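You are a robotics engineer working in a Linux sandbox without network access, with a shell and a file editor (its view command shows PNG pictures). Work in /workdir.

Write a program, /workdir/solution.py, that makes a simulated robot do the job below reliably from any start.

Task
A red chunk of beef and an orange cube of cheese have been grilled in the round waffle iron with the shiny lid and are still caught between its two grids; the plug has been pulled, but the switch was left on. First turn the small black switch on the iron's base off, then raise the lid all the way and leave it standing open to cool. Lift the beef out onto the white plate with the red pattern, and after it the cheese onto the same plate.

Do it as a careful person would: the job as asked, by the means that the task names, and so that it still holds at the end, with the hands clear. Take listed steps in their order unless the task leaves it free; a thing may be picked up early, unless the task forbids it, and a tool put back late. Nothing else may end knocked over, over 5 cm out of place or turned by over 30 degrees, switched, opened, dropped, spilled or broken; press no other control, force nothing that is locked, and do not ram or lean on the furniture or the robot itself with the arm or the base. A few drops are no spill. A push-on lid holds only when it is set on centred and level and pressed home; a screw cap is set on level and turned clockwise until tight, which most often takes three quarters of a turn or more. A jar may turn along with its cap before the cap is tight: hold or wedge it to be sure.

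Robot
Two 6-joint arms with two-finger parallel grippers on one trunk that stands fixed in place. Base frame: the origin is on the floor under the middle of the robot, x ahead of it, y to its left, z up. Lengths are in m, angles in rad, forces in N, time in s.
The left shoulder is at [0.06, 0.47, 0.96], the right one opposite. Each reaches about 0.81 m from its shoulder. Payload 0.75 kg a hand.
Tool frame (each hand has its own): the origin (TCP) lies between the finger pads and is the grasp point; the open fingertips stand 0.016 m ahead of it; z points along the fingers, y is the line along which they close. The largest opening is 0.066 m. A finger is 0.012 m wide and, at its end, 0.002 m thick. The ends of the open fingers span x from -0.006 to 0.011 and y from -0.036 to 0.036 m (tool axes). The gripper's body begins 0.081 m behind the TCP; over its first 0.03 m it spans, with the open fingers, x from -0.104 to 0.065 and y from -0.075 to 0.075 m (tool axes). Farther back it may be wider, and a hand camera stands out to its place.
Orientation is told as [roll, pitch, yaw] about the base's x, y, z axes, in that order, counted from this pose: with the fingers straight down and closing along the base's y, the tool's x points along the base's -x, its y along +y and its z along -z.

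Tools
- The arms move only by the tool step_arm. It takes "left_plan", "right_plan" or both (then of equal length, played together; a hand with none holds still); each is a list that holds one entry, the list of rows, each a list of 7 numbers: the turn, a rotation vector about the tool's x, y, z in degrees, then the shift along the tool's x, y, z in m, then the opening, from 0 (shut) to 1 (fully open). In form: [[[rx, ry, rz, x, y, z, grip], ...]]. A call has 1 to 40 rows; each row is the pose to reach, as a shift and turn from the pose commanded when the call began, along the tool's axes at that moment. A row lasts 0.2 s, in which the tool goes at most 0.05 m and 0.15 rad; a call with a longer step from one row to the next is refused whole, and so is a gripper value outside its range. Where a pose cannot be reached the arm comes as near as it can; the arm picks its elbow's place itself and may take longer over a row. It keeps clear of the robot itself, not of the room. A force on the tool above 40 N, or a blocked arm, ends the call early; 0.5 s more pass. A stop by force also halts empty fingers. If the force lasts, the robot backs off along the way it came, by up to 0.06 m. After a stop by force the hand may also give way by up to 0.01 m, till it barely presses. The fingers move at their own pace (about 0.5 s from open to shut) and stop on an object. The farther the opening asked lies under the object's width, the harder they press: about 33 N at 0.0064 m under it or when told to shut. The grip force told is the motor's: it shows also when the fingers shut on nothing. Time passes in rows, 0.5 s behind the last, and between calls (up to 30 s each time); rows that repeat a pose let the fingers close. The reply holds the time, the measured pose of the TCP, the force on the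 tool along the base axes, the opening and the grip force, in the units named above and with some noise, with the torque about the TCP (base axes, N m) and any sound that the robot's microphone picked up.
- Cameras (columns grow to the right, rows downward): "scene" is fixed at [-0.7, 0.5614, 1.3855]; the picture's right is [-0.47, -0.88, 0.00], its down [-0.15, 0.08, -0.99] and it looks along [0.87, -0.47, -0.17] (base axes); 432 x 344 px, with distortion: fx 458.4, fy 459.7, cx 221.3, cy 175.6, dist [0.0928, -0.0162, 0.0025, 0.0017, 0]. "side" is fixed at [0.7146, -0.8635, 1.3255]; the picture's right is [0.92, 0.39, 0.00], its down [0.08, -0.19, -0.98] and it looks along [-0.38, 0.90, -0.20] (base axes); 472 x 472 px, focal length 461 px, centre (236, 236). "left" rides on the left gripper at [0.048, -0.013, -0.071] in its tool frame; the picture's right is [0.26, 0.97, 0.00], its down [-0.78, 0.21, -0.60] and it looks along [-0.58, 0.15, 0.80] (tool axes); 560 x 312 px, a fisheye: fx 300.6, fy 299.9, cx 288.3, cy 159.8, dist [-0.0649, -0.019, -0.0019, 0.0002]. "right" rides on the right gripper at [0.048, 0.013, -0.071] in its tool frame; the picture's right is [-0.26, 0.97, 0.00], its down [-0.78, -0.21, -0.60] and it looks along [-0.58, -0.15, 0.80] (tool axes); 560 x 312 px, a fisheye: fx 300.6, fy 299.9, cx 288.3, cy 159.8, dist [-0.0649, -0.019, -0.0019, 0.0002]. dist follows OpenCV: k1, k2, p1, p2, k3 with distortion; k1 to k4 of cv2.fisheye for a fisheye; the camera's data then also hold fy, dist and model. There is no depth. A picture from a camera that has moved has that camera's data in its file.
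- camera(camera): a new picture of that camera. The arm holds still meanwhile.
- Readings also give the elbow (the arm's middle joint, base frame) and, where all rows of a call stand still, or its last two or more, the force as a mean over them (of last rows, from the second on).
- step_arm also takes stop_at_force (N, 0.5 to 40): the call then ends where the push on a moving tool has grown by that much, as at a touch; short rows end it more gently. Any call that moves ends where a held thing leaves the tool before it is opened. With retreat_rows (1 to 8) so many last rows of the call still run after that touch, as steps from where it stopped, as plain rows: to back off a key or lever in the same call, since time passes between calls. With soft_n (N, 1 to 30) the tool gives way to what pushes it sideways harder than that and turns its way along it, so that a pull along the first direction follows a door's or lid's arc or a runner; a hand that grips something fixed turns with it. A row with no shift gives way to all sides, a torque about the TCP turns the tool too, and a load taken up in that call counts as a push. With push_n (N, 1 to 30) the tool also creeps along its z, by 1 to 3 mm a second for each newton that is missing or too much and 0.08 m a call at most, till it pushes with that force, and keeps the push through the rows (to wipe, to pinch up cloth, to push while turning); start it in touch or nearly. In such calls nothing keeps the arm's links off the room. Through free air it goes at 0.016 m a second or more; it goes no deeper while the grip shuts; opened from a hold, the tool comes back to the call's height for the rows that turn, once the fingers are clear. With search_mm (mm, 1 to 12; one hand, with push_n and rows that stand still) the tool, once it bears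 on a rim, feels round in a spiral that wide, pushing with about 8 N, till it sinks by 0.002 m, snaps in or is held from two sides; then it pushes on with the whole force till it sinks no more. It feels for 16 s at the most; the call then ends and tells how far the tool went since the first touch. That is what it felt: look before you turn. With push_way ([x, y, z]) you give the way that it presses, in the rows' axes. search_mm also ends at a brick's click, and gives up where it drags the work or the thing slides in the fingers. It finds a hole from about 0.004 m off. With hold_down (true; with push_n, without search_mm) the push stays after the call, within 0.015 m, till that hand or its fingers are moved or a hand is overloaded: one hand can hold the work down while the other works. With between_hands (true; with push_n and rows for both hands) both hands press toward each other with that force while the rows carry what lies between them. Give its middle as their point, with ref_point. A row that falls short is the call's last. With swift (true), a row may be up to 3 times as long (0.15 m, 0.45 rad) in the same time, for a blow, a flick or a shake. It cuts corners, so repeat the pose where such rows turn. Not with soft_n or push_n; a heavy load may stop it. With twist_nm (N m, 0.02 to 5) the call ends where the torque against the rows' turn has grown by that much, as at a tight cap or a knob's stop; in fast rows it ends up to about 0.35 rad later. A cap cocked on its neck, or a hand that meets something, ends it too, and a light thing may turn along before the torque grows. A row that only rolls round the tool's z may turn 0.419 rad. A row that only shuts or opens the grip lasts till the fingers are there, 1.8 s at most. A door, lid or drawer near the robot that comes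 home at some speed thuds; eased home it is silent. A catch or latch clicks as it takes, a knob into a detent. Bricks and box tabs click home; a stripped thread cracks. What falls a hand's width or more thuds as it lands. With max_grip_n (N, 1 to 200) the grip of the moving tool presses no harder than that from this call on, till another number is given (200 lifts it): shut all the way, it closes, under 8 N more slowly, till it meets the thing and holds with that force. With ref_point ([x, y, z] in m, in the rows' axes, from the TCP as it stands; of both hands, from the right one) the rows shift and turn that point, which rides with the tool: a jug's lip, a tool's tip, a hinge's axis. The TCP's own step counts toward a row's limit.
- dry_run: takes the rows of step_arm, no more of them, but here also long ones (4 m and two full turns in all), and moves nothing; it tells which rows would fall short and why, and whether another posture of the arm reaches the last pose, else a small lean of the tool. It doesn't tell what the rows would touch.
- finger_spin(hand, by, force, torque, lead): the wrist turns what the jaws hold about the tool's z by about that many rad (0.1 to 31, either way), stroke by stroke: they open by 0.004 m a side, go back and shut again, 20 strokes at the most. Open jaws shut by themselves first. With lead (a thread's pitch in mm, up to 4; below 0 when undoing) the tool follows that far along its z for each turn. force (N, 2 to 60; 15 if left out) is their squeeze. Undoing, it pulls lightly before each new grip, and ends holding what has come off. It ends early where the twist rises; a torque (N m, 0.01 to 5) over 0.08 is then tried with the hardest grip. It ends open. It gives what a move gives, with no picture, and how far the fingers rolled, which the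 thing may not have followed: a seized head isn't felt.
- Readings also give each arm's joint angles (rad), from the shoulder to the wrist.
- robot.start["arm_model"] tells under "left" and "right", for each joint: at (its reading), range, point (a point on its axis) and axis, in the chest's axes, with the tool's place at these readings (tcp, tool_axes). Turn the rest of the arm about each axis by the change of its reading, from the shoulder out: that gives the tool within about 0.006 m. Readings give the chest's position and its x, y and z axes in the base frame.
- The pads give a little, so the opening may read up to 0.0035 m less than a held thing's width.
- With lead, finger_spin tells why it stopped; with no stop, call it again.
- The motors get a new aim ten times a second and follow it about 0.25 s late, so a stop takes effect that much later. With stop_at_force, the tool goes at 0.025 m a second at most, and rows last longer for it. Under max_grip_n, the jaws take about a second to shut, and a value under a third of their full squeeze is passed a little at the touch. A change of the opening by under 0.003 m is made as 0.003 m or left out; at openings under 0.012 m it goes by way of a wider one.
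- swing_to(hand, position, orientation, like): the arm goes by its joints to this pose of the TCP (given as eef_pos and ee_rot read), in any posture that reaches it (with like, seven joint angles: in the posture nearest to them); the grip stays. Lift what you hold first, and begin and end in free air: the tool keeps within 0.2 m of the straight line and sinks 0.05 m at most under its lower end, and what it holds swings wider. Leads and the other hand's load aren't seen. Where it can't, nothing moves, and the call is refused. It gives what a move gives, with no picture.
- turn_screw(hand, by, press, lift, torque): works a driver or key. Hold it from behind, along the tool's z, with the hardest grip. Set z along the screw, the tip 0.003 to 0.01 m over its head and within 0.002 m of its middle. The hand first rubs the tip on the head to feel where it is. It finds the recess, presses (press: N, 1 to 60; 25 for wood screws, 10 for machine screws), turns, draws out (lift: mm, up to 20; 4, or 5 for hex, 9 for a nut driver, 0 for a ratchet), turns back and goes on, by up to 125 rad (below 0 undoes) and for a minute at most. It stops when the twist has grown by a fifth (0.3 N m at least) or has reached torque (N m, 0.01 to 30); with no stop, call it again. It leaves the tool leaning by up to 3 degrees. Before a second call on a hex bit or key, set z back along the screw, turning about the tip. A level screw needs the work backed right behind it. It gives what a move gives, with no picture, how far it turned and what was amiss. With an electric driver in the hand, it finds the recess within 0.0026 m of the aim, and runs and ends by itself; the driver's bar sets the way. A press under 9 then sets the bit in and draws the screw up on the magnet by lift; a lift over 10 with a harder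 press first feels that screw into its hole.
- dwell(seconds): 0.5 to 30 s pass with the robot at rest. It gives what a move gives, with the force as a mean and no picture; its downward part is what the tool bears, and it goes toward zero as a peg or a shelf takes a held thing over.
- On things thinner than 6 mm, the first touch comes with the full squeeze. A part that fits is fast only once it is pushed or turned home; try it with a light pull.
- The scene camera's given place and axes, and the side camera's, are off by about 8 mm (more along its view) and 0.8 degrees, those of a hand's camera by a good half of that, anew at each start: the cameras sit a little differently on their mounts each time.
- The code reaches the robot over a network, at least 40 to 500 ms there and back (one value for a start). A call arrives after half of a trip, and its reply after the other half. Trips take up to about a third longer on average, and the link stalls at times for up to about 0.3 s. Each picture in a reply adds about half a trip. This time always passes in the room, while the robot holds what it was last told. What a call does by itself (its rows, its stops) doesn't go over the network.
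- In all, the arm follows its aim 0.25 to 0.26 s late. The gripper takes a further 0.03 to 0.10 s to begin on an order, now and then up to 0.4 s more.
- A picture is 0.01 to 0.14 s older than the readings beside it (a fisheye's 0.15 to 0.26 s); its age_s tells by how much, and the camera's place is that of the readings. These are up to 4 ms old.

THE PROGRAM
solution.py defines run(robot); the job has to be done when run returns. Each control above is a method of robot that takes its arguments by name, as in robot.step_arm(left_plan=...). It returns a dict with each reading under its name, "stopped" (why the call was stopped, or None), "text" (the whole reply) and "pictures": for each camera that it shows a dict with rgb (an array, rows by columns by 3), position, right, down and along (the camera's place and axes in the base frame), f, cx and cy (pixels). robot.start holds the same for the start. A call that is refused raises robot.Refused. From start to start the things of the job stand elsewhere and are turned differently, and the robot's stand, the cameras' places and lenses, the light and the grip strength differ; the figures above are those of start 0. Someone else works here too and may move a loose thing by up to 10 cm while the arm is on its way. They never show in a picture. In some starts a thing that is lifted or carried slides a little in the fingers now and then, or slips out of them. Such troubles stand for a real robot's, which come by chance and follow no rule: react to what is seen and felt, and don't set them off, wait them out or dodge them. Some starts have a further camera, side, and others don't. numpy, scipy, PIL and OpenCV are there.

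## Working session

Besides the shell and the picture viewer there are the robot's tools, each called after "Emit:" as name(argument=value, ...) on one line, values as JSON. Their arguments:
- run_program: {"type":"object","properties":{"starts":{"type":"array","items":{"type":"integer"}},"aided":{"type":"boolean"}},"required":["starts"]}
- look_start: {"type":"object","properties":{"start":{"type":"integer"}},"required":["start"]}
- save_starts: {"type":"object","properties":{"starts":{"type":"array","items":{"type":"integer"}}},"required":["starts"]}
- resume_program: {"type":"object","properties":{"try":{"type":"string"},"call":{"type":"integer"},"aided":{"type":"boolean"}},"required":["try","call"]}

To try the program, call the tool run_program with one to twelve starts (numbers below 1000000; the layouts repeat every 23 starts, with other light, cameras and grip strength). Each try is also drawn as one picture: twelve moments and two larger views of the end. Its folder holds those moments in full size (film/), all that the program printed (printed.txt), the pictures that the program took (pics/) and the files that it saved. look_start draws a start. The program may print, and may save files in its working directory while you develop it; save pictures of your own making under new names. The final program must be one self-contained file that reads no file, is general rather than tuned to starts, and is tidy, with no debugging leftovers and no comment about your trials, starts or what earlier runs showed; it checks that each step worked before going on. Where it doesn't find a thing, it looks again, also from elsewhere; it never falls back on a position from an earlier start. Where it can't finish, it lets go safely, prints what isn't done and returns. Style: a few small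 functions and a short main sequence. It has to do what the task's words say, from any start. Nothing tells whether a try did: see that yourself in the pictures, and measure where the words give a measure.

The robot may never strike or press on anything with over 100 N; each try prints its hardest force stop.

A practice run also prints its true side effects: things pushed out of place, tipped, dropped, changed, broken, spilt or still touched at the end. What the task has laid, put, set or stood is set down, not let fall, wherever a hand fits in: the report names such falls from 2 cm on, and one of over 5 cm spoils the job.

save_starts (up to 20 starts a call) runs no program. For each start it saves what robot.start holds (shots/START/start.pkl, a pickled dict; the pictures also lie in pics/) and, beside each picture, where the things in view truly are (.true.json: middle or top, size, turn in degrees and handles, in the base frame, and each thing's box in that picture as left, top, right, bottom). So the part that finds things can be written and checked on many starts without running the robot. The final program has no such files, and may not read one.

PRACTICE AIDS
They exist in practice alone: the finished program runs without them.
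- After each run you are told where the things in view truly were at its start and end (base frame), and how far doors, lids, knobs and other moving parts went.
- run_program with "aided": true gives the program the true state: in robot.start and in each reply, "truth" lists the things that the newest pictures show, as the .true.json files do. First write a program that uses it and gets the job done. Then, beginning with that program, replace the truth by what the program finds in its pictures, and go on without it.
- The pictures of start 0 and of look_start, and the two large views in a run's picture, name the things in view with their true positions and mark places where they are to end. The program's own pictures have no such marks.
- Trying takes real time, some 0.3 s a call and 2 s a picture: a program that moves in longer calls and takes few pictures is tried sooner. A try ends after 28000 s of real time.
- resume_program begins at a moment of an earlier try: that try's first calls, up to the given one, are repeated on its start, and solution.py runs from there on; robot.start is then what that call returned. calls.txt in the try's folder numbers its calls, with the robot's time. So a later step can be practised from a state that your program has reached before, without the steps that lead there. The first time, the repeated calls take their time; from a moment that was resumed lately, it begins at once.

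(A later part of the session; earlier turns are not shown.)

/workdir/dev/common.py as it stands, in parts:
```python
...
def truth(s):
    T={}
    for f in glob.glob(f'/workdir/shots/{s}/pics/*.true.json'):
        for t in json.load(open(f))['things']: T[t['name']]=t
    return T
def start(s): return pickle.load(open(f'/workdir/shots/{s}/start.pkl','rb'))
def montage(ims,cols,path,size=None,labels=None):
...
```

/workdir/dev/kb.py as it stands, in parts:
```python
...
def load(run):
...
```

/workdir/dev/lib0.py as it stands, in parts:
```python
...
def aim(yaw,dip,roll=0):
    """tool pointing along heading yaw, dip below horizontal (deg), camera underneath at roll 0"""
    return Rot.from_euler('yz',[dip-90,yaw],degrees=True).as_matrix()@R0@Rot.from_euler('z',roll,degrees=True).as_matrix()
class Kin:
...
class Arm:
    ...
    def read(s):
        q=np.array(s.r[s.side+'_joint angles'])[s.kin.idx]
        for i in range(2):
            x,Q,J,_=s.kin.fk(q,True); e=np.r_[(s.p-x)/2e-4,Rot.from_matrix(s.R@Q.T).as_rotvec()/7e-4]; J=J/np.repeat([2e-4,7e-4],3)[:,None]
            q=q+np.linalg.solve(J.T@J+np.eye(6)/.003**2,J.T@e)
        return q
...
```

View /workdir/dev/kb_007_start0.png

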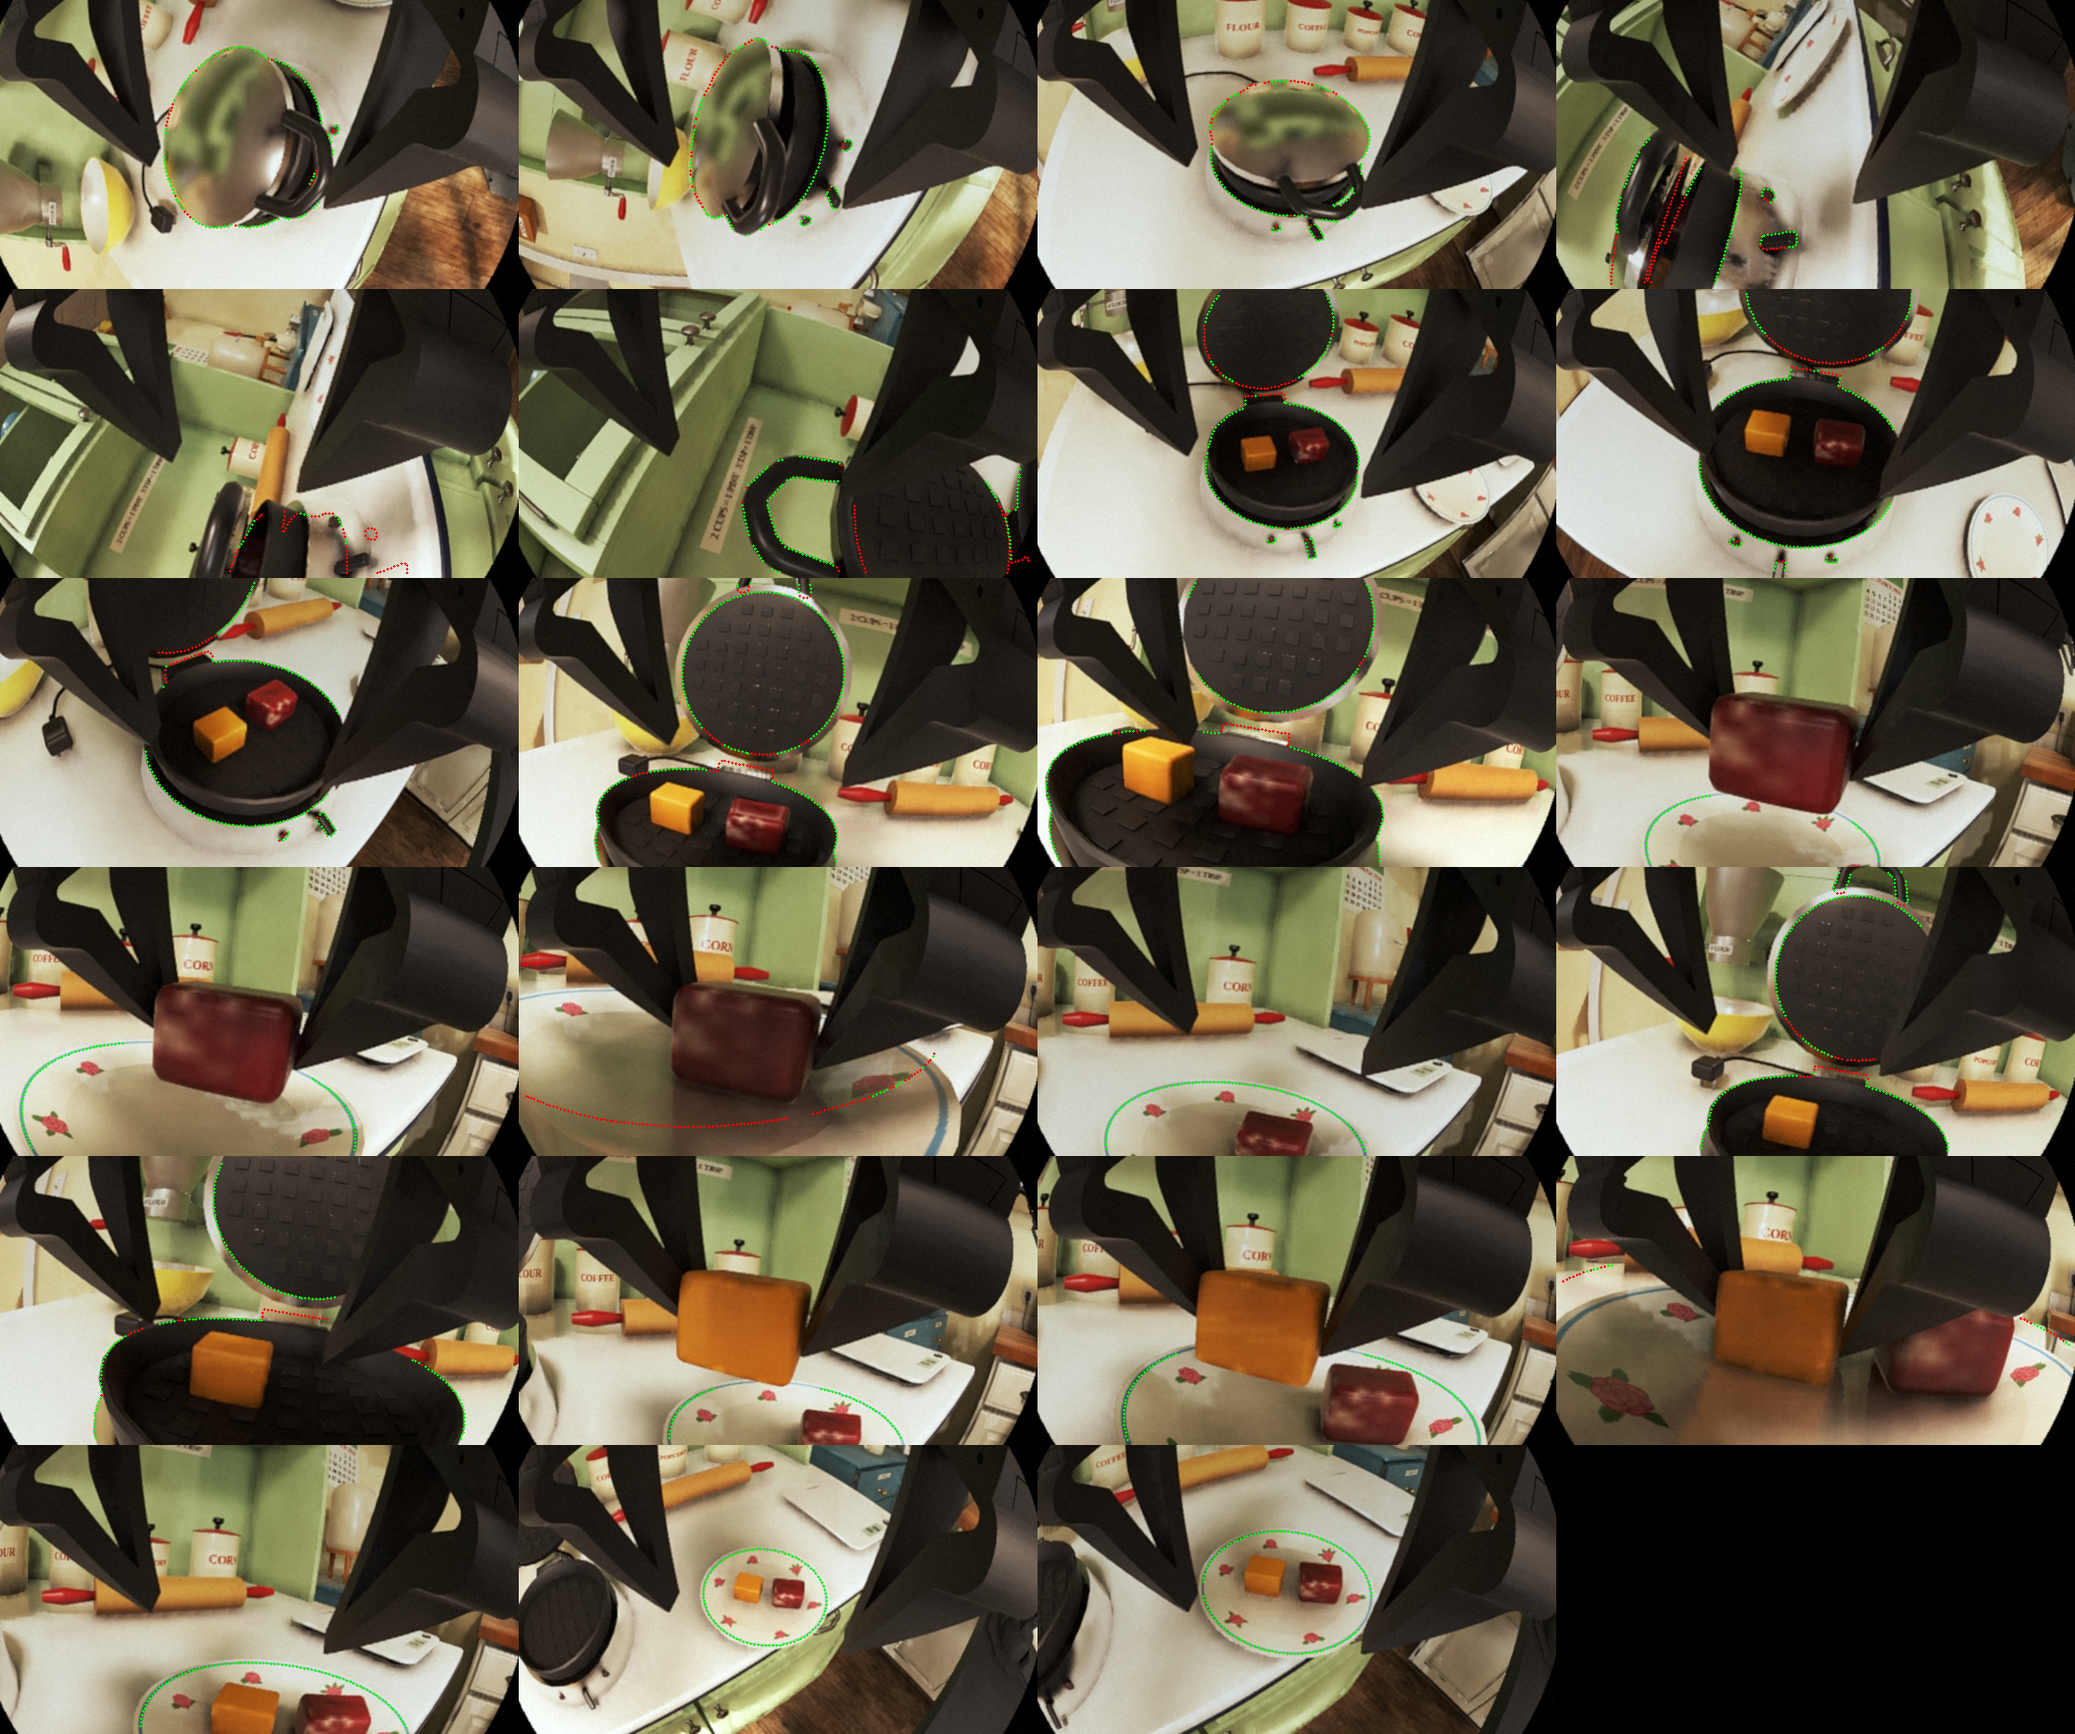

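```bash
cd /workdir/dev
cat > reach.py <<'E'
from common import *
exec(open('lib0.py').read())
st=start(0); print(np.array(st['arm_model']['left']['range']).round(2).tolist()); k=Kin(st,'left'); print(k.pt.round(4),k.tcp,k.at)
for s in range(23):
    T=truth(s)
    try: C=np.array(T['waffle iron lid']['pivot'])-[.102,0,.077]; P=np.array(T['cake plate']['centre'])
    except KeyError as e: print(s,e); continue
    o=f'{s:2d} C {C[:2].round(2)} P {P[:2].round(2)} '
    for sg in(1,-1):
        S=np.array([.06,.47*sg,.96]); w=lambda p,yaw,dip:np.linalg.norm(p-.2*aim(yaw,dip)[:,2]-S)
        hd=np.degrees(np.arctan2(*(P-S)[1::-1]))
        o+=' | '+'LR'[sg<0]+' beef %.2f/%.2f cheese %.2f/%.2f plate %.3f %.3f'%(w(C+[0,-.033,.068],0,45),w(C+[0,-.033,.068],-90*sg,45),w(C+[0,.032,.068],0,45),w(C+[0,.032,.068],-90*sg,45),w(P+[0,0,.012],hd,45),w(P+[0,0,.012],hd,35))
    print(o)
E
python reach.py
```

```text
[[-3.05, 3.05], [-1.82, 1.22], [0.0, 0.0], [0.03, 3.11], [-3.05, 3.05], [-1.83, 2.2], [-3.05, 3.05]]
[[0.06   0.4699 0.9121]
 [0.06   0.4699 0.9601]
 [0.0169 0.47   1.2629]
 [0.2066 0.4696 1.3262]
 [0.3015 0.4694 1.3579]
 [0.3008 0.4696 1.2531]] [0.3002 0.4698 1.1581] [ 2.09000e-03 -3.37200e-01  1.58598e+00 -2.27000e-03  1.89997e+00
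  1.22000e-03]
 0 C [0.6  0.28] P [0.51 0.  ]  | L beef 0.48/0.57 cheese 0.45/0.56 plate 0.521 0.494 | R beef 0.83/0.80 cheese 0.89/0.85 plate 0.524 0.497
 1 C [0.55 0.18] P [ 0.54 -0.08]  | L beef 0.50/0.54 cheese 0.46/0.53 plate 0.599 0.572 | R beef 0.72/0.70 cheese 0.78/0.74 plate 0.491 0.464
 2 C [ 0.45 -0.17] P [ 0.41 -0.5 ]  | L beef 0.73/0.68 cheese 0.67/0.63 plate 0.897 0.872 | R beef 0.39/0.44 cheese 0.44/0.46 plate 0.235 0.203
 3 C [0.4  0.18] P [ 0.4  -0.08]  | L beef 0.41/0.41 cheese 0.36/0.39 plate 0.518 0.491 | R beef 0.67/0.60 cheese 0.73/0.66 plate 0.384 0.355
 4 C [0.55 0.28] P [ 0.6  -0.05]  | L beef 0.44/0.52 cheese 0.41/0.51 plate 0.619 0.593 | R beef 0.81/0.77 cheese 0.87/0.82 plate 0.557 0.530
 5 C [0.55 0.28] P [ 0.53 -0.06]  | L beef 0.44/0.52 cheese 0.41/0.51 plate 0.578 0.552 | R beef 0.81/0.77 cheese 0.87/0.82 plate 0.494 0.467
 6 C [0.55 0.28] P [ 0.48 -0.07]  | L beef 0.44/0.52 cheese 0.41/0.51 plate 0.554 0.528 | R beef 0.81/0.77 cheese 0.87/0.82 plate 0.455 0.427
 7 C [0.5  0.23] P [ 0.44 -0.08]  | L beef 0.43/0.48 cheese 0.39/0.47 plate 0.531 0.504 | R beef 0.75/0.70 cheese 0.80/0.75 plate 0.417 0.389
 8 C [0.5  0.18] P [ 0.42 -0.18]  | L beef 0.46/0.50 cheese 0.42/0.48 plate 0.608 0.582 | R beef 0.70/0.66 cheese 0.76/0.71 plate 0.335 0.306
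 9 C [0.4  0.18] P [ 0.38 -0.17]  | L beef 0.41/0.41 cheese 0.36/0.39 plate 0.582 0.556 | R beef 0.67/0.60 cheese 0.73/0.66 plate 0.315 0.285
10 C [0.55 0.23] P [ 0.53 -0.09]  | L beef 0.47/0.53 cheese 0.43/0.52 plate 0.603 0.577 | R beef 0.77/0.73 cheese 0.82/0.78 plate 0.475 0.448
11 C [0.4  0.18] P [ 0.37 -0.11]  | L beef 0.41/0.41 cheese 0.36/0.39 plate 0.525 0.498 | R beef 0.67/0.60 cheese 0.73/0.66 plate 0.353 0.324
12 C [0.5  0.18] P [ 0.54 -0.17]  | L beef 0.46/0.50 cheese 0.42/0.48 plate 0.669 0.643 | R beef 0.70/0.66 cheese 0.76/0.71 plate 0.441 0.414
13 C [ 0.55 -0.37] P [ 0.54 -0.67]  | L beef 0.95/0.89 cheese 0.89/0.84 plate 1.096 1.072 | R beef 0.39/0.52 cheese 0.40/0.51 plate 0.388 0.360
14 C [0.5  0.08] P [ 0.53 -0.23]  | L beef 0.54/0.54 cheese 0.49/0.51 plate 0.713 0.687 | R beef 0.62/0.60 cheese 0.67/0.64 plate 0.401 0.373
15 C [0.55 0.23] P [ 0.49 -0.09]  | L beef 0.47/0.53 cheese 0.43/0.52 plate 0.575 0.548 | R beef 0.77/0.73 cheese 0.82/0.78 plate 0.444 0.416
16 C [0.45 0.13] P [ 0.39 -0.18]  | L beef 0.47/0.48 cheese 0.42/0.45 plate 0.600 0.573 | R beef 0.64/0.60 cheese 0.70/0.64 plate 0.316 0.287
17 C [0.45 0.13] P [ 0.48 -0.1 ]  | L beef 0.47/0.48 cheese 0.42/0.45 plate 0.580 0.554 | R beef 0.64/0.60 cheese 0.70/0.64 plate 0.430 0.402
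18 C [ 0.4  -0.12] P [ 0.37 -0.39]  | L beef 0.67/0.61 cheese 0.61/0.56 plate 0.779 0.753 | R beef 0.40/0.41 cheese 0.46/0.44 plate 0.205 0.172
19 C [0.45 0.13] P [ 0.43 -0.2 ]  | L beef 0.47/0.48 cheese 0.42/0.45 plate 0.632 0.606 | R beef 0.64/0.60 cheese 0.70/0.64 plate 0.331 0.302
20 C [0.4  0.18] P [ 0.35 -0.14]  | L beef 0.41/0.41 cheese 0.36/0.39 plate 0.542 0.515 | R beef 0.67/0.60 cheese 0.73/0.66 plate 0.314 0.285
21 C [0.5  0.18] P [ 0.5  -0.11]  | L beef 0.46/0.50 cheese 0.42/0.48 plate 0.598 0.572 | R beef 0.70/0.66 cheese 0.76/0.71 plate 0.439 0.412
22 C [0.5  0.18] P [ 0.46 -0.15]  | L beef 0.46/0.50 cheese 0.42/0.48 plate 0.605 0.579 | R beef 0.70/0.66 cheese 0.76/0.71 plate 0.388 0.360
```

```bash
cd /workdir/dev; cat > seg.py <<'E'
from common import *
def masks(rgb):
    r,g,b=cv2.GaussianBlur(rgb.astype(np.float32),(0,0),1).transpose(2,0,1)
    beef=(r-g-np.abs(g-b))/(r+25)
    cheese=np.minimum((r-b)/(r+25)-.2,np.minimum((g-b)/(r+25)*1.6,(r-g)/(r+25)*3+.1))
    return beef,cheese
ims=[]
for run in ['007_start0','007_start2','007_start3','007_start13']:
    L=[r for t,r in pickle.load(open(f'../runs/{run}/log.pkl','rb')) if t=='look']
    for i in (19,22,27,37,42):
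        rgb=list(L[i]['pictures'].values())[0]['rgb']; be,ch=masks(rgb); im=rgb.copy()
        for m,c in((be>.25,(0,255,0)),(ch>.33,(0,0,255))):
            cs,_=cv2.findContours(np.uint8(m),cv2.RETR_EXTERNAL,cv2.CHAIN_APPROX_SIMPLE); cv2.drawContours(im,cs,-1,c,1)
        ims.append(im[::-1,::-1][:,110:490])
montage(ims,5,'m1.png')
E
python seg.py
```

```text
(no output)
```

View /workdir/dev/m1.png

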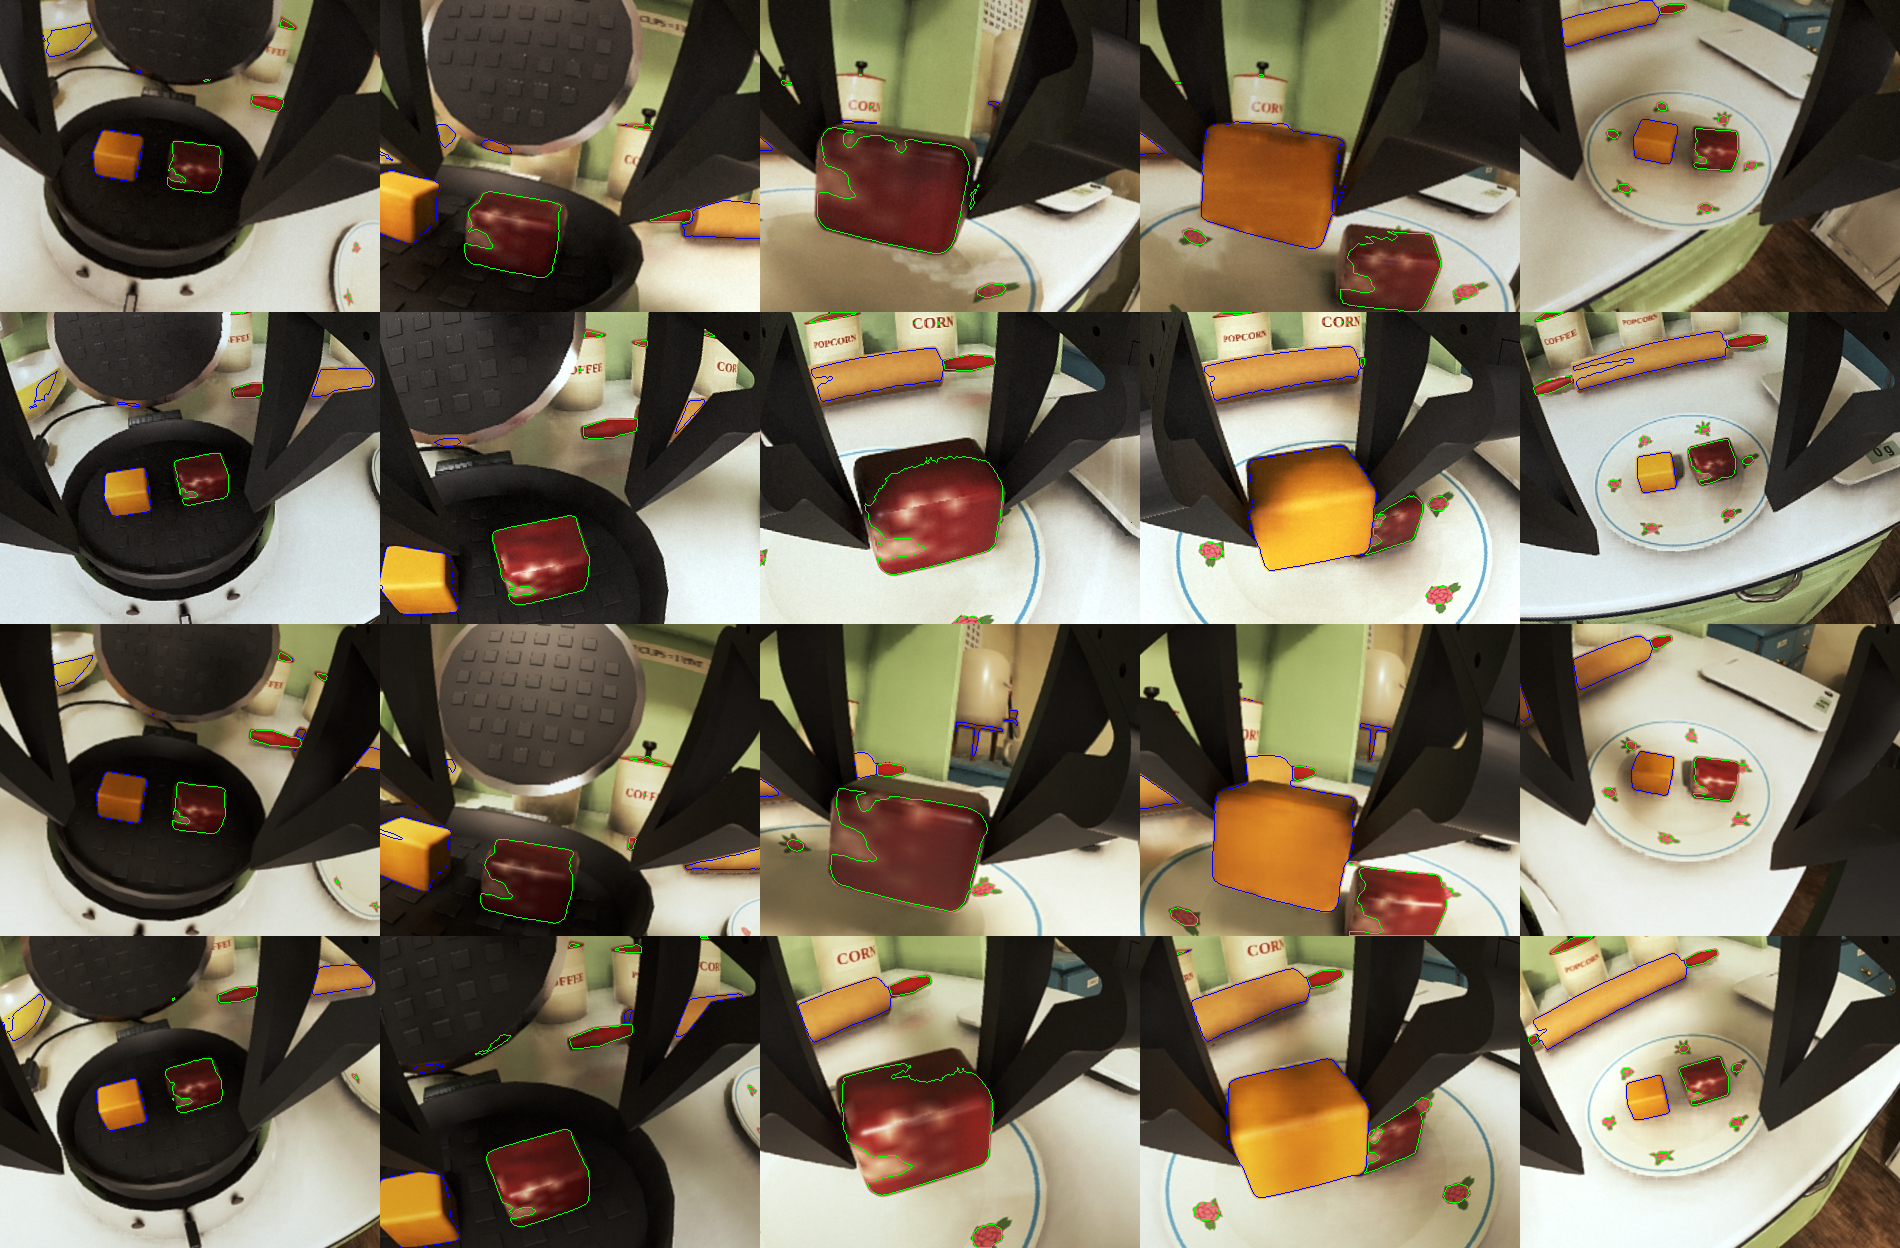

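```bash
cd /workdir/dev; cat > sol.py <<'E'
"""Switch the waffle iron off, open its lid, and lift the beef and then the cheese onto the plate.

The hand cameras find the things by fitting their outlines to the pictures. The same fits
calibrate the arms, whose readings differ from where the hands truly are. Every step is
checked in a new picture and repeated if it has not worked.
Lengths are in metres, angles in degrees.
"""
from collections import namedtuple
from itertools import product

import cv2
import numpy as np
from scipy.optimize import least_squares
from scipy.spatial.transform import Rotation

X, Y, Z = np.eye(3)

# The iron, from the counter under its middle; x points from its front to its hinge.
HINGE, LEVER_PIVOT = np.array([.102, 0, .077]), np.array([-.103, 0, .025])
HANDLE = np.array([[-.0921, .0342, .0828], [-.1182, .0295, .0828], [-.1263, .0211, .0828], [-.1358, 0, .0828]])
LID_OPEN, LEVER_OFF = 100, -25
PAN_FLOOR, PLATE_WELL = .05, .005
IRON_PROFILE = [0, .080, .082, .094, .096, .111, .112], [PAN_FLOOR, PAN_FLOOR, .072, .072, .046, .046, 0]
PLATE_PROFILE = [0, .05, .09, .092], [PLATE_WELL, PLATE_WELL, .022, 0]
FOOD_SIZES = {"beef": (.035, .045, .030), "cheese": (.030, .036, .028)}
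EDGE_ROUNDING = .003

# The hand, in tool axes; the y of a finger counts from the middle of its pad.
FULL_OPENING = .066
FINGERTIP = np.array([[-.0018, -.0003, .017], [.008, -.0003, .017], [-.0018, .0013, .017], [.008, .0013, .017],
                      [-.0116, .0023, -.011], [.016, .0023, -.011], [-.008, .0129, -.011], [.0138, .0129, -.011]])
FINGER_ROOT = np.array([[-.028, .004, -.055], [.029, .004, -.055], [-.028, .03, -.055], [.029, .03, -.055]])
HAND_BODY = np.array(list(product([-.104, 0, .065], np.linspace(-.075, .075, 7), [-.081, -.111])))
TIP, PINCH = np.array([.003, 0, .017]), np.array([.003, 0, .008])


class Trouble(Exception):
    """A move or a search has not worked."""


# ---------------------------------------------------------------- geometry

class Pose(namedtuple("Pose", "place axes")):
    def to_base(self, points):
        return points @ self.axes.T + self.place

    def to_local(self, points):
        return (points - self.place) @ self.axes

    def shifted(self, shift):
        return Pose(self.place + shift, self.axes)

    def backed(self, length):
        return self.shifted(-length * self.axes[:, 2])


Piece = namedtuple("Piece", "pose size")


def turn(vector):
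    return cv2.Rodrigues(np.radians(vector))[0]


def turn_between(first, second):
    return Rotation.from_matrix(first.axes.T @ second.axes).as_rotvec(degrees=True)


def heading_of(vector):
    return np.degrees(np.arctan2(vector[1], vector[0]))


def aim(heading, dip, roll=0):
    """Tool axes that point along heading and dip; at roll 0 the camera is underneath."""
    return turn(Z * heading) @ turn(Y * dip) @ turn(X * roll) @ turn(Y * 90)


def pose_with(point, target, axes):
    """The pose that brings a point of the tool to the target."""
    return Pose(target - axes @ point, axes)


def ring(radius, height, count=36):
    angles = np.linspace(0, 2 * np.pi, count, endpoint=False)
    return np.c_[radius * np.cos(angles), radius * np.sin(angles), np.full(count, height)]


def box(size):
    return np.array(list(product((-.5, .5), repeat=3))) * size


def ball(radius):
    return radius * np.vstack([ring(np.cos(up), np.sin(up), 10) for up in (-1.1, -.55, 0, .55, 1.1)] + [Z, -Z])


def both_fingers(points, opening):
    return [(points + Y * opening / 2) * [1, side, 1] for side in (1, -1)]


def hinged(points, angle):
    return (points - HINGE) @ turn(Y * angle).T + HINGE


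PAN = [ring(.097, .0446), np.r_[ring(.0907, .0446), ring(.0907, .071)]]
LAMPS = [ball(.0055) * [.4, 1, 1] + [-.0956, y, .0254] for y in (.04, -.04)]
LEVER = box([.02, .0076, .0048]) - X * .0128
LID_DOME = np.r_[ring(.0931, .0799), ring(.0745, .0951), ring(.0466, .1024)]
LID_GRID = ring(.0852, .0715)
HANDLE_BARS = [np.r_[ball(.0064) + a, ball(.0064) + b] * [1, side, 1]
               for a, b in zip(HANDLE, HANDLE[1:]) for side in (1, -1)]
PLATE_LINE = ring(.0855, .0176, 72)
COMPASS = ring(1, 0, 24)[:, :2].T


# ---------------------------------------------------------------- what is known about the scene

class Scene:
    """A joint Gaussian estimate of where the things stand and of the arms' errors."""

    def __init__(self, counter):
        self.slots, self.mean, self.cov = {}, np.zeros(0), np.zeros((0, 0))
        self.pieces = {}
        self.assume("counter", [counter], .004)
        self.assume("lid", [5], 2)
        self.assume("lever", [-LEVER_OFF], 5)

    def assume(self, name, values, spread):
        """Start the estimate of one thing afresh."""
        if name not in self.slots:
            self.slots[name] = len(self.mean) + np.arange(len(values))
            self.mean, self.cov = np.pad(self.mean, (0, len(values))), np.pad(self.cov, (0, len(values)))
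        slot = self.slots[name]
        self.mean[slot], self.cov[slot, :], self.cov[:, slot] = values, 0, 0
        self.loosen(name, spread)

    def loosen(self, name, spread):
        self.cov[self.slots[name], self.slots[name]] += np.square(spread)

    def varied(self, mean):
        other = object.__new__(Scene)
        other.__dict__.update(self.__dict__, mean=mean)
        return other

    def __getitem__(self, name):
        return self.mean[self.slots[name]]

    def pose(self, thing):
        x, y, heading = self[thing]
        return Pose(np.array([x, y, self["counter"][0]]), turn(Z * heading))

    def height(self, points, but=None):
        """The height of whatever stands under these points, leaving out one food."""
        points = np.atleast_2d(points)
        on_iron, on_plate = (self.pose(thing).to_local(points) for thing in ("iron", "plate"))
        under_lid = (np.abs(on_iron[:, 0] - .13) < .04) & (np.abs(on_iron[:, 1]) < .1)
        top = self["counter"] + np.max([np.interp(np.hypot(*on_iron.T[:2]), *IRON_PROFILE), .32 * under_lid,
                                        np.interp(np.hypot(*on_plate.T[:2]), *PLATE_PROFILE)], axis=0)
        for food, (pose, size) in self.pieces.items():
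            if food != but:
                covered = (np.abs(pose.to_local(points)) < size / 2 + .005)[:, :2].all(1)
                top = np.where(covered, pose.place[2] + size[2] / 2, top)
        return top

    def shape(self, thing, view):
        """A thing as a list of convex parts, each given by its corners."""
        if thing == "fingers":
            return [view.tool(self).to_base(part) for part in both_fingers(FINGERTIP, view.opening)]
        parts = [PLATE_LINE]
        if thing == "iron":
            angle = self["lid"][0]
            lid = hinged(LID_GRID, angle) if angle > 45 else np.r_[hinged(LID_DOME, angle), ring(.089, .07)]
            lever = LEVER @ turn(Y * self["lever"]).T + LEVER_PIVOT
            parts = PAN + LAMPS + [lid, lever] + [hinged(bar, angle) for bar in HANDLE_BARS]
        pose = self.pose(thing)
        return [pose.to_base(part) for part in parts]


# ---------------------------------------------------------------- the arms

class Arm:
    """One arm, steered by true poses: it makes up for its reading errors and its joints' lag."""

    def __init__(self, robot, side, scene):
        self.robot, self.side, self.scene = robot, side, scene
        self.outward = 1 if side == "left" else -1
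        model, picture = robot.start["arm_model"][side], robot.start["pictures"][side]
        pivots = np.vstack([np.array(model["point"])[[1, 3, 5]], model["tcp"]])
        self.shoulder = pivots[0] + robot.start["chest position"]
        self.lengths = np.linalg.norm(np.diff(pivots, axis=0), axis=1)
        self.read(robot.start)
        travel = np.degrees(np.array(model["range"]).T - model["at"])[:, [0, 1, 3, 4, 5, 6]]
        self.low, self.high = self.joints + travel[0] + 3, self.joints + travel[1] - 3
        self.low[[2, 4]] = 13, 10  # short of a straight elbow and a straight wrist
        self.home, self.commanded, self.way, self.grip = self.joints, self.joints, np.zeros(6), 1
        self.lag = np.array([[0, -.08, .3, 0, 0, 0], [.2, .6, .5, .2, .25, .2]]).T  # per joint: offset, friction
        self.lag_cov = np.array([np.diag([.3, .3 * friction]) ** 2 for friction in self.lag[:, 1]])
        tool = self.forward(self.joints)
        camera_axes = np.array([picture["right"], picture["down"], picture["along"]]).T
        self.mount = Pose(tool.to_local(picture["position"]), Rotation.from_matrix(tool.axes.T @ camera_axes).as_matrix())
        scene.assume((side, "zero"), np.zeros(6), [1, 1.2, 1.2, 2, 2, 2])
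        scene.assume((side, "sag"), [.12, .12], .15)
        scene.assume((side, "play"), np.zeros(6), 0)
        scene.assume((side, "mount"), np.zeros(6), [.004] * 3 + [.3] * 3)

    def read(self, reply):
        axes = Rotation.from_euler("xyz", reply[self.side + "_ee_rot"]).as_matrix() @ np.diag([-1, 1, -1])
        self.joints = self.inverse(Pose(np.array(reply[self.side + "_eef_pos"]), axes))
        self.opening = reply[self.side + "_width"]

    def forward(self, joints):
        upper = turn(Z * joints[0]) @ turn(Y * joints[1])
        fore = upper @ turn(Y * joints[2])
        axes = fore @ turn(X * joints[3]) @ turn(Y * joints[4]) @ turn(X * joints[5]) @ turn(Y * 90)
        return Pose(self.shoulder + self.lengths @ [upper[:, 0], fore[:, 0], axes[:, 2]], axes)

    def inverse(self, pose):
        upper, fore, hand = self.lengths
        wrist = pose.backed(hand).place - self.shoulder
        bend = np.arccos(np.clip((wrist @ wrist - upper ** 2 - fore ** 2) / (2 * upper * fore), -1, 1))
        rise = np.arctan2(wrist[2], np.hypot(*wrist[:2])) + np.arctan2(fore * np.sin(bend), upper + fore * np.cos(bend))
        arm = [heading_of(wrist), -np.degrees(rise), np.degrees(bend)]
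        rest = (turn(Z * arm[0]) @ turn(Y * (arm[1] + arm[2]))).T @ pose.axes @ turn(Y * -90)
        return np.r_[arm, Rotation.from_matrix(rest).as_euler("XYX", degrees=True)]

    @staticmethod
    def load(joints):
        """Roughly the torques of the arm's weight on shoulder and elbow."""
        elbow = 3.7 * np.cos(np.radians(joints[1] + joints[2]))
        return np.array([elbow + 6 * np.cos(np.radians(joints[1])), elbow])

    def error(self, joints, scene):
        """How far the true joint angles are from these readings."""
        sag = scene[self.side, "sag"] * self.load(joints)
        return scene[self.side, "zero"] + scene[self.side, "play"] + np.r_[0, sag, 0, 0, 0]

    @property
    def pose(self):
        return self.forward(self.joints + self.error(self.joints, self.scene))

    @property
    def holding(self):
        return self.grip == 0 and self.opening > .015

    def heading_to(self, point):
        return heading_of(point - self.shoulder)

    def reaches(self, *poses):
        return all((self.low < joints).all() and (joints < self.high).all() for joints in map(self.inverse, poses))

    def readings_for(self, pose):
        joints = self.inverse(pose)
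        return joints - self.error(joints, self.scene)

    def trail(self, joints, way):
        """How far the joints rest from their command after moving this way (-1 to 1 each)."""
        weight = np.r_[0, self.load(joints)[0], 0, 0, 0, 0]
        return self.lag[:, 0] + .18 * weight - (self.lag[:, 1] + .08 * weight) * way

    def learn_lag(self, travelled):
        surprise = self.joints - self.commanded - self.trail(self.joints, self.way)
        self.lag_cov += np.diag([.06 + .01 * travelled, .02 + .003 * travelled]) ** 2
        for k in np.flatnonzero(np.abs(self.way) == 1):
            effect = np.array([1, -self.way[k]])
            gain = self.lag_cov[k] @ effect / (effect @ self.lag_cov[k] @ effect + .15 ** 2)
            self.lag[k] += gain * surprise[k]
            self.lag_cov[k] -= np.outer(gain, effect @ self.lag_cov[k])

    def send(self, commands, **options):
        origin = self.forward(self.commanded)
        rows = [np.r_[turn_between(origin, pose), origin.to_local(pose.place), self.grip].tolist()
                for pose in map(self.forward, commands)]
        reply = self.robot.step_arm(**{self.side + "_plan": [rows]}, **options)
        self.read(reply)
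        self.commanded = commands[-1]
        if reply["stopped"]:
            self.way = np.zeros(6)
            self.commanded = self.joints - self.trail(self.joints, 0)
            self.lag_cov += np.diag([.5, 0]) ** 2
            raise Trouble(reply["stopped"])

    def drive(self, path, touching=False):
        """Go through these joint readings, in rows as long as step_arm allows."""
        start, commands = self.joints, [self.commanded]
        for before, joints in zip([start] + path, path):
            self.way = np.clip(self.way + (joints - before) / .12, -1, 1)
            goal = joints - self.trail(joints, self.way)
            here, there = self.forward(commands[-1]), self.forward(goal)
            rows = max(np.linalg.norm(there.place - here.place) / .04, np.linalg.norm(turn_between(here, there)) / 7,
                       np.abs(goal - commands[-1]).max() / 10)
            commands += list(np.linspace(commands[-1], goal, int(rows) + 2)[1:])
        for k in range(1, len(commands), 40):
            self.send(commands[k:k + 40])
        if not touching:
            self.learn_lag(np.abs(self.joints - start).max())

    def swing(self, joints):
        """Go by the joints, through free air."""
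        steps = int(np.abs(joints - self.joints).max() / 4) + 2
        self.drive(list(np.linspace(self.joints, joints, steps)[1:]))

    def move(self, *poses, step=.015, touching=False):
        """Go through these poses along straight lines."""
        path = []
        for here, there in zip((self.pose,) + poses, poses):
            shift, spin = there.place - here.place, turn_between(here, there)
            steps = int(max(np.linalg.norm(shift) / step, np.linalg.norm(spin) / 4)) + 2
            path += [self.readings_for(Pose(here.place + part * shift, here.axes @ turn(part * spin)))
                     for part in np.linspace(0, 1, steps)[1:]]
        self.drive(path, touching)

    def settle(self, pose, **options):
        """Go to a pose in free air and correct what is left over."""
        for _ in range(3):
            self.move(pose, **options)
            if np.linalg.norm(self.pose.place - pose.place) < .002:
                return

    def set_opening(self, opening, force=20):
        self.grip = min(1, opening / FULL_OPENING)
        self.send([self.commanded], max_grip_n=force)

    def park(self):
        if np.abs(self.joints - self.home).max() > 5:
            self.swing(self.home)

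    def look(self):
        self.scene.assume((self.side, "play"), np.zeros(6), [.12, .12, .12, .25, .3, .3])
        return View(self, self.robot.camera(camera=self.side)["pictures"][self.side])

    def look_at(self, target, distance, elevation, heading, roll=0):
        """A view of the target from about that direction, with the target just clear of the fingertips."""
        sight = self.mount.axes @ turn(X * 10) @ Z
        for slope in elevation + np.array([0, -8, 8, -16, 16]):
            along = aim(heading, slope)[:, 2]
            axes = aim(heading, slope + 25 * (roll == 0), roll)
            axes = Rotation.align_vectors([along], [axes @ sight])[0].as_matrix() @ axes
            pose = pose_with(self.mount.place, target - distance * along, axes)
            if self.reaches(pose):
                self.swing(self.readings_for(pose))
                return self.look()
        return None


# ---------------------------------------------------------------- seeing

class View:
    """A picture of a hand camera, with the arm's readings at that moment."""

    def __init__(self, arm, picture):
        self.arm, self.picture = arm, picture
        self.joints, self.opening, self.holding = arm.joints, arm.opening, arm.holding
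        rgb = picture["rgb"].astype(np.float32)
        self.brightness = np.sqrt(rgb.mean(2))
        self.blueness = 50 * (rgb[..., 2] - rgb[..., 0]) / (rgb.mean(2) + 60)
        self.lens = np.array([[picture["f"], 0, picture["cx"]], [0, picture["fy"], picture["cy"]], [0, 0, 1]])

    def tool(self, scene):
        return self.arm.forward(self.joints + self.arm.error(self.joints, scene))

    def camera(self, scene):
        tool, mount, error = self.tool(scene), self.arm.mount, scene[self.arm.side, "mount"]
        return Pose(tool.to_base(mount.place + error[:3]), tool.axes @ turn(error[3:]) @ mount.axes)

    def project(self, points):
        """The pixels of points given in the camera's axes."""
        off_axis = np.hypot(points[:, 0], points[:, 1]) + 1e-9
        angle = np.arctan2(off_axis, points[:, 2])
        radius = angle * np.polyval(np.r_[self.picture["dist"][::-1], 1], np.minimum(angle, 1.3) ** 2)
        return points[:, :2] * (radius / off_axis)[:, None] @ self.lens[:2, :2] + self.lens[:2, 2]

    def ray(self, pixel):
        """The direction of a pixel in the camera's axes."""
        flat = cv2.fisheye.undistortPoints(np.array([[pixel]], float), self.lens, np.array(self.picture["dist"]))
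        return np.r_[flat.ravel(), 1]

    def blinds(self, scene):
        """The convex parts of the hand that hide what is behind them."""
        parts = both_fingers(np.r_[FINGERTIP, FINGER_ROOT], self.opening) + [box([.045] * 3) + PINCH] * self.holding
        return [self.tool(scene).to_base(part) for part in parts]

    def contrast(self, thing, pixels, normals, scale):
        """How clearly the thing's outline shows at these pixels: the plate's blue line, or a dark thing's edge."""
        image = cv2.GaussianBlur(self.blueness if thing == "plate" else self.brightness, (0, 0), .7 * scale)

        def tone(offset):
            where = np.float32(pixels + offset * normals)
            return cv2.remap(image, where[..., 0], where[..., 1], cv2.INTER_LINEAR, borderMode=cv2.BORDER_REPLICATE)
        if thing == "plate":
            return tone(0) - np.maximum(tone(2 + scale), tone(-2 - scale))
        return tone(scale) - tone(-scale)


def outline(scene, view, thing):
    """Points on the thing's visible outline: as (corner, corner, share between them), pixels and normals."""
    camera, parts = view.camera(scene), scene.shape(thing, view)
    solids = [camera.to_local(part) for part in parts + view.blinds(scene) * (thing != "fingers")]
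    corners, starts = np.vstack(solids), np.cumsum([0] + [len(solid) for solid in solids])
    flat, pixels = corners[:, :2] / np.maximum(corners[:, 2:], .004), view.project(corners)
    hulls = [a + cv2.convexHull(np.float32(flat[a:b]), returnPoints=False)[:, 0] for a, b in zip(starts, starts[1:])]
    first, second = np.concatenate(hulls), np.concatenate([np.roll(hull, -1) for hull in hulls])
    lengths = np.minimum(np.linalg.norm(pixels[second] - pixels[first], axis=1), 300) * (first < starts[len(parts)])
    if thing == "fingers":
        lengths *= (first % 8 < 4) | (second % 8 < 4)  # the fingers go on behind their tips
    ends = np.cumsum(lengths)
    marks = np.arange(2, ends[-1], 4)
    side = np.searchsorted(ends, marks)
    first, second, share = first[side], second[side], 1 - (ends[side] - marks) / lengths[side]
    points = between(corners, first, second, share)
    pixels = view.project(points)
    along = view.project(between(corners, first, second, share + .01)) - pixels
    normals = along[:, ::-1] * [1, -1] / (np.linalg.norm(along, axis=1)[:, None] + 1e-12)
    seen = (pixels > 5).all(1) & (pixels < np.array(view.brightness.shape[::-1]) - 5).all(1)
    seen &= points[:, 2] > .55 * np.linalg.norm(points, axis=1)
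    for k, hull in enumerate(hulls):
        outward = (flat[np.roll(hull, -1)] - flat[hull])[:, ::-1] * [1, -1]
        outward /= np.linalg.norm(outward, axis=1)[:, None] + 1e-12
        gap = (points[:, :2] / np.maximum(points[:, 2:], .004) @ outward.T - (flat[hull] * outward).sum(1)).max(1)
        seen &= (starts[k] <= first) & (first < starts[k + 1]) | (gap > (.001 if k < len(parts) else .02))
    return (first[seen], second[seen], share[seen]), pixels[seen], normals[seen]


def between(corners, first, second, share):
    return corners[first] + (corners[second] - corners[first]) * share[:, None]


def best_shift(scene, view, thing):
    """How well, and with what shift in pixels, the thing's expected outline matches the picture."""
    _, pixels, normals = outline(scene, view, thing)
    if len(pixels) < 25:
        return -np.inf, np.zeros(2)
    shifts = np.array(list(product(range(-30, 31, 2), repeat=2)))
    match = np.clip(view.contrast(thing, pixels + shifts[:, None], normals, 2) / 1.5, 0, 1)
    scores = (match - .5).sum(1)
    return scores.max(), shifts[scores.argmax()]


def nearest_edges(view, thing, pixels, normals, reach):
    """For each outline point, how far along its normal the picture's edge lies, and whether there is one."""
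    steps = np.arange(-reach, reach + .1, .5)
    clear = view.contrast(thing, pixels[:, None] + normals[:, None] * steps[:, None], normals[:, None], 1)
    peaks = (clear >= np.roll(clear, 1, 1)) & (clear > np.roll(clear, -1, 1)) & (clear > .8) & (np.abs(steps) < reach)
    merit = peaks * np.sqrt(np.abs(clear)) * np.exp(-(steps / reach) ** 2)
    return steps[merit.argmax(1)], peaks.any(1)


def fit(scene, view, thing):
    """Fit the thing's outline to the picture, and update the scene if it fits (an iterated Kalman step)."""
    names = [(view.arm.side, "mount")]
    if thing != "fingers":
        names += [(view.arm.side, name) for name in ("zero", "sag", "play")] + ["counter", thing]
        names += ["lid", "lever"] * (thing == "iron")
    free = np.concatenate([scene.slots[name] for name in names])
    prior, nudges = scene.cov[np.ix_(free, free)], 1e-6 * np.eye(len(scene.mean))[free]
    mean, shift = scene.mean, best_shift(scene, view, thing)[1]
    for reach, tolerance in (5, 100), (6, 2), (4, 1.5), (3, 1), (3, 1):
        marks, pixels, normals = outline(scene.varied(mean), view, thing)
        if len(pixels) < 25:
            return False
        offsets, found = nearest_edges(view, thing, pixels + shift, normals, reach)
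        misses, shift = offsets + normals @ shift, np.zeros(2)

        def across(values):
            other = scene.varied(values)
            points = between(np.vstack(other.shape(thing, view)), *marks)
            return (view.project(view.camera(other).to_local(points)) * normals).sum(1)
        slopes = (np.array([across(mean + nudge) for nudge in nudges]) - across(mean)).T / 1e-6
        weighted = slopes.T * found / (1 + (misses / tolerance) ** 2) / 2 ** 2
        blend = np.linalg.inv(np.eye(len(free)) + weighted @ slopes @ prior)
        pull = blend @ weighted @ (misses + slopes @ (mean - scene.mean)[free])
        mean = scene.mean + scene.cov[:, free] @ pull
    matched, surprise = np.mean(found & (np.abs(offsets) <= 1.5)), pull @ prior @ pull
    if matched < (.6 if thing == "iron" else .75) or surprise > 30:
        return False
    scene.mean = mean
    scene.cov = scene.cov - scene.cov[:, free] @ blend @ weighted @ slopes @ scene.cov[free]
    return True


def scan(scene, view, thing, name, guesses, spread):
    """Restart one estimate from the guess with which the thing's outline matches the picture best."""
    def score(guess):
        scene.assume(name, guess, spread)
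        return best_shift(scene, view, thing)[0]
    scene.assume(name, max(guesses, key=score), spread)


def locate(scene, view, thing):
    """Update the thing from this view; if it is not where it is expected, search around there."""
    if view is None:
        return False
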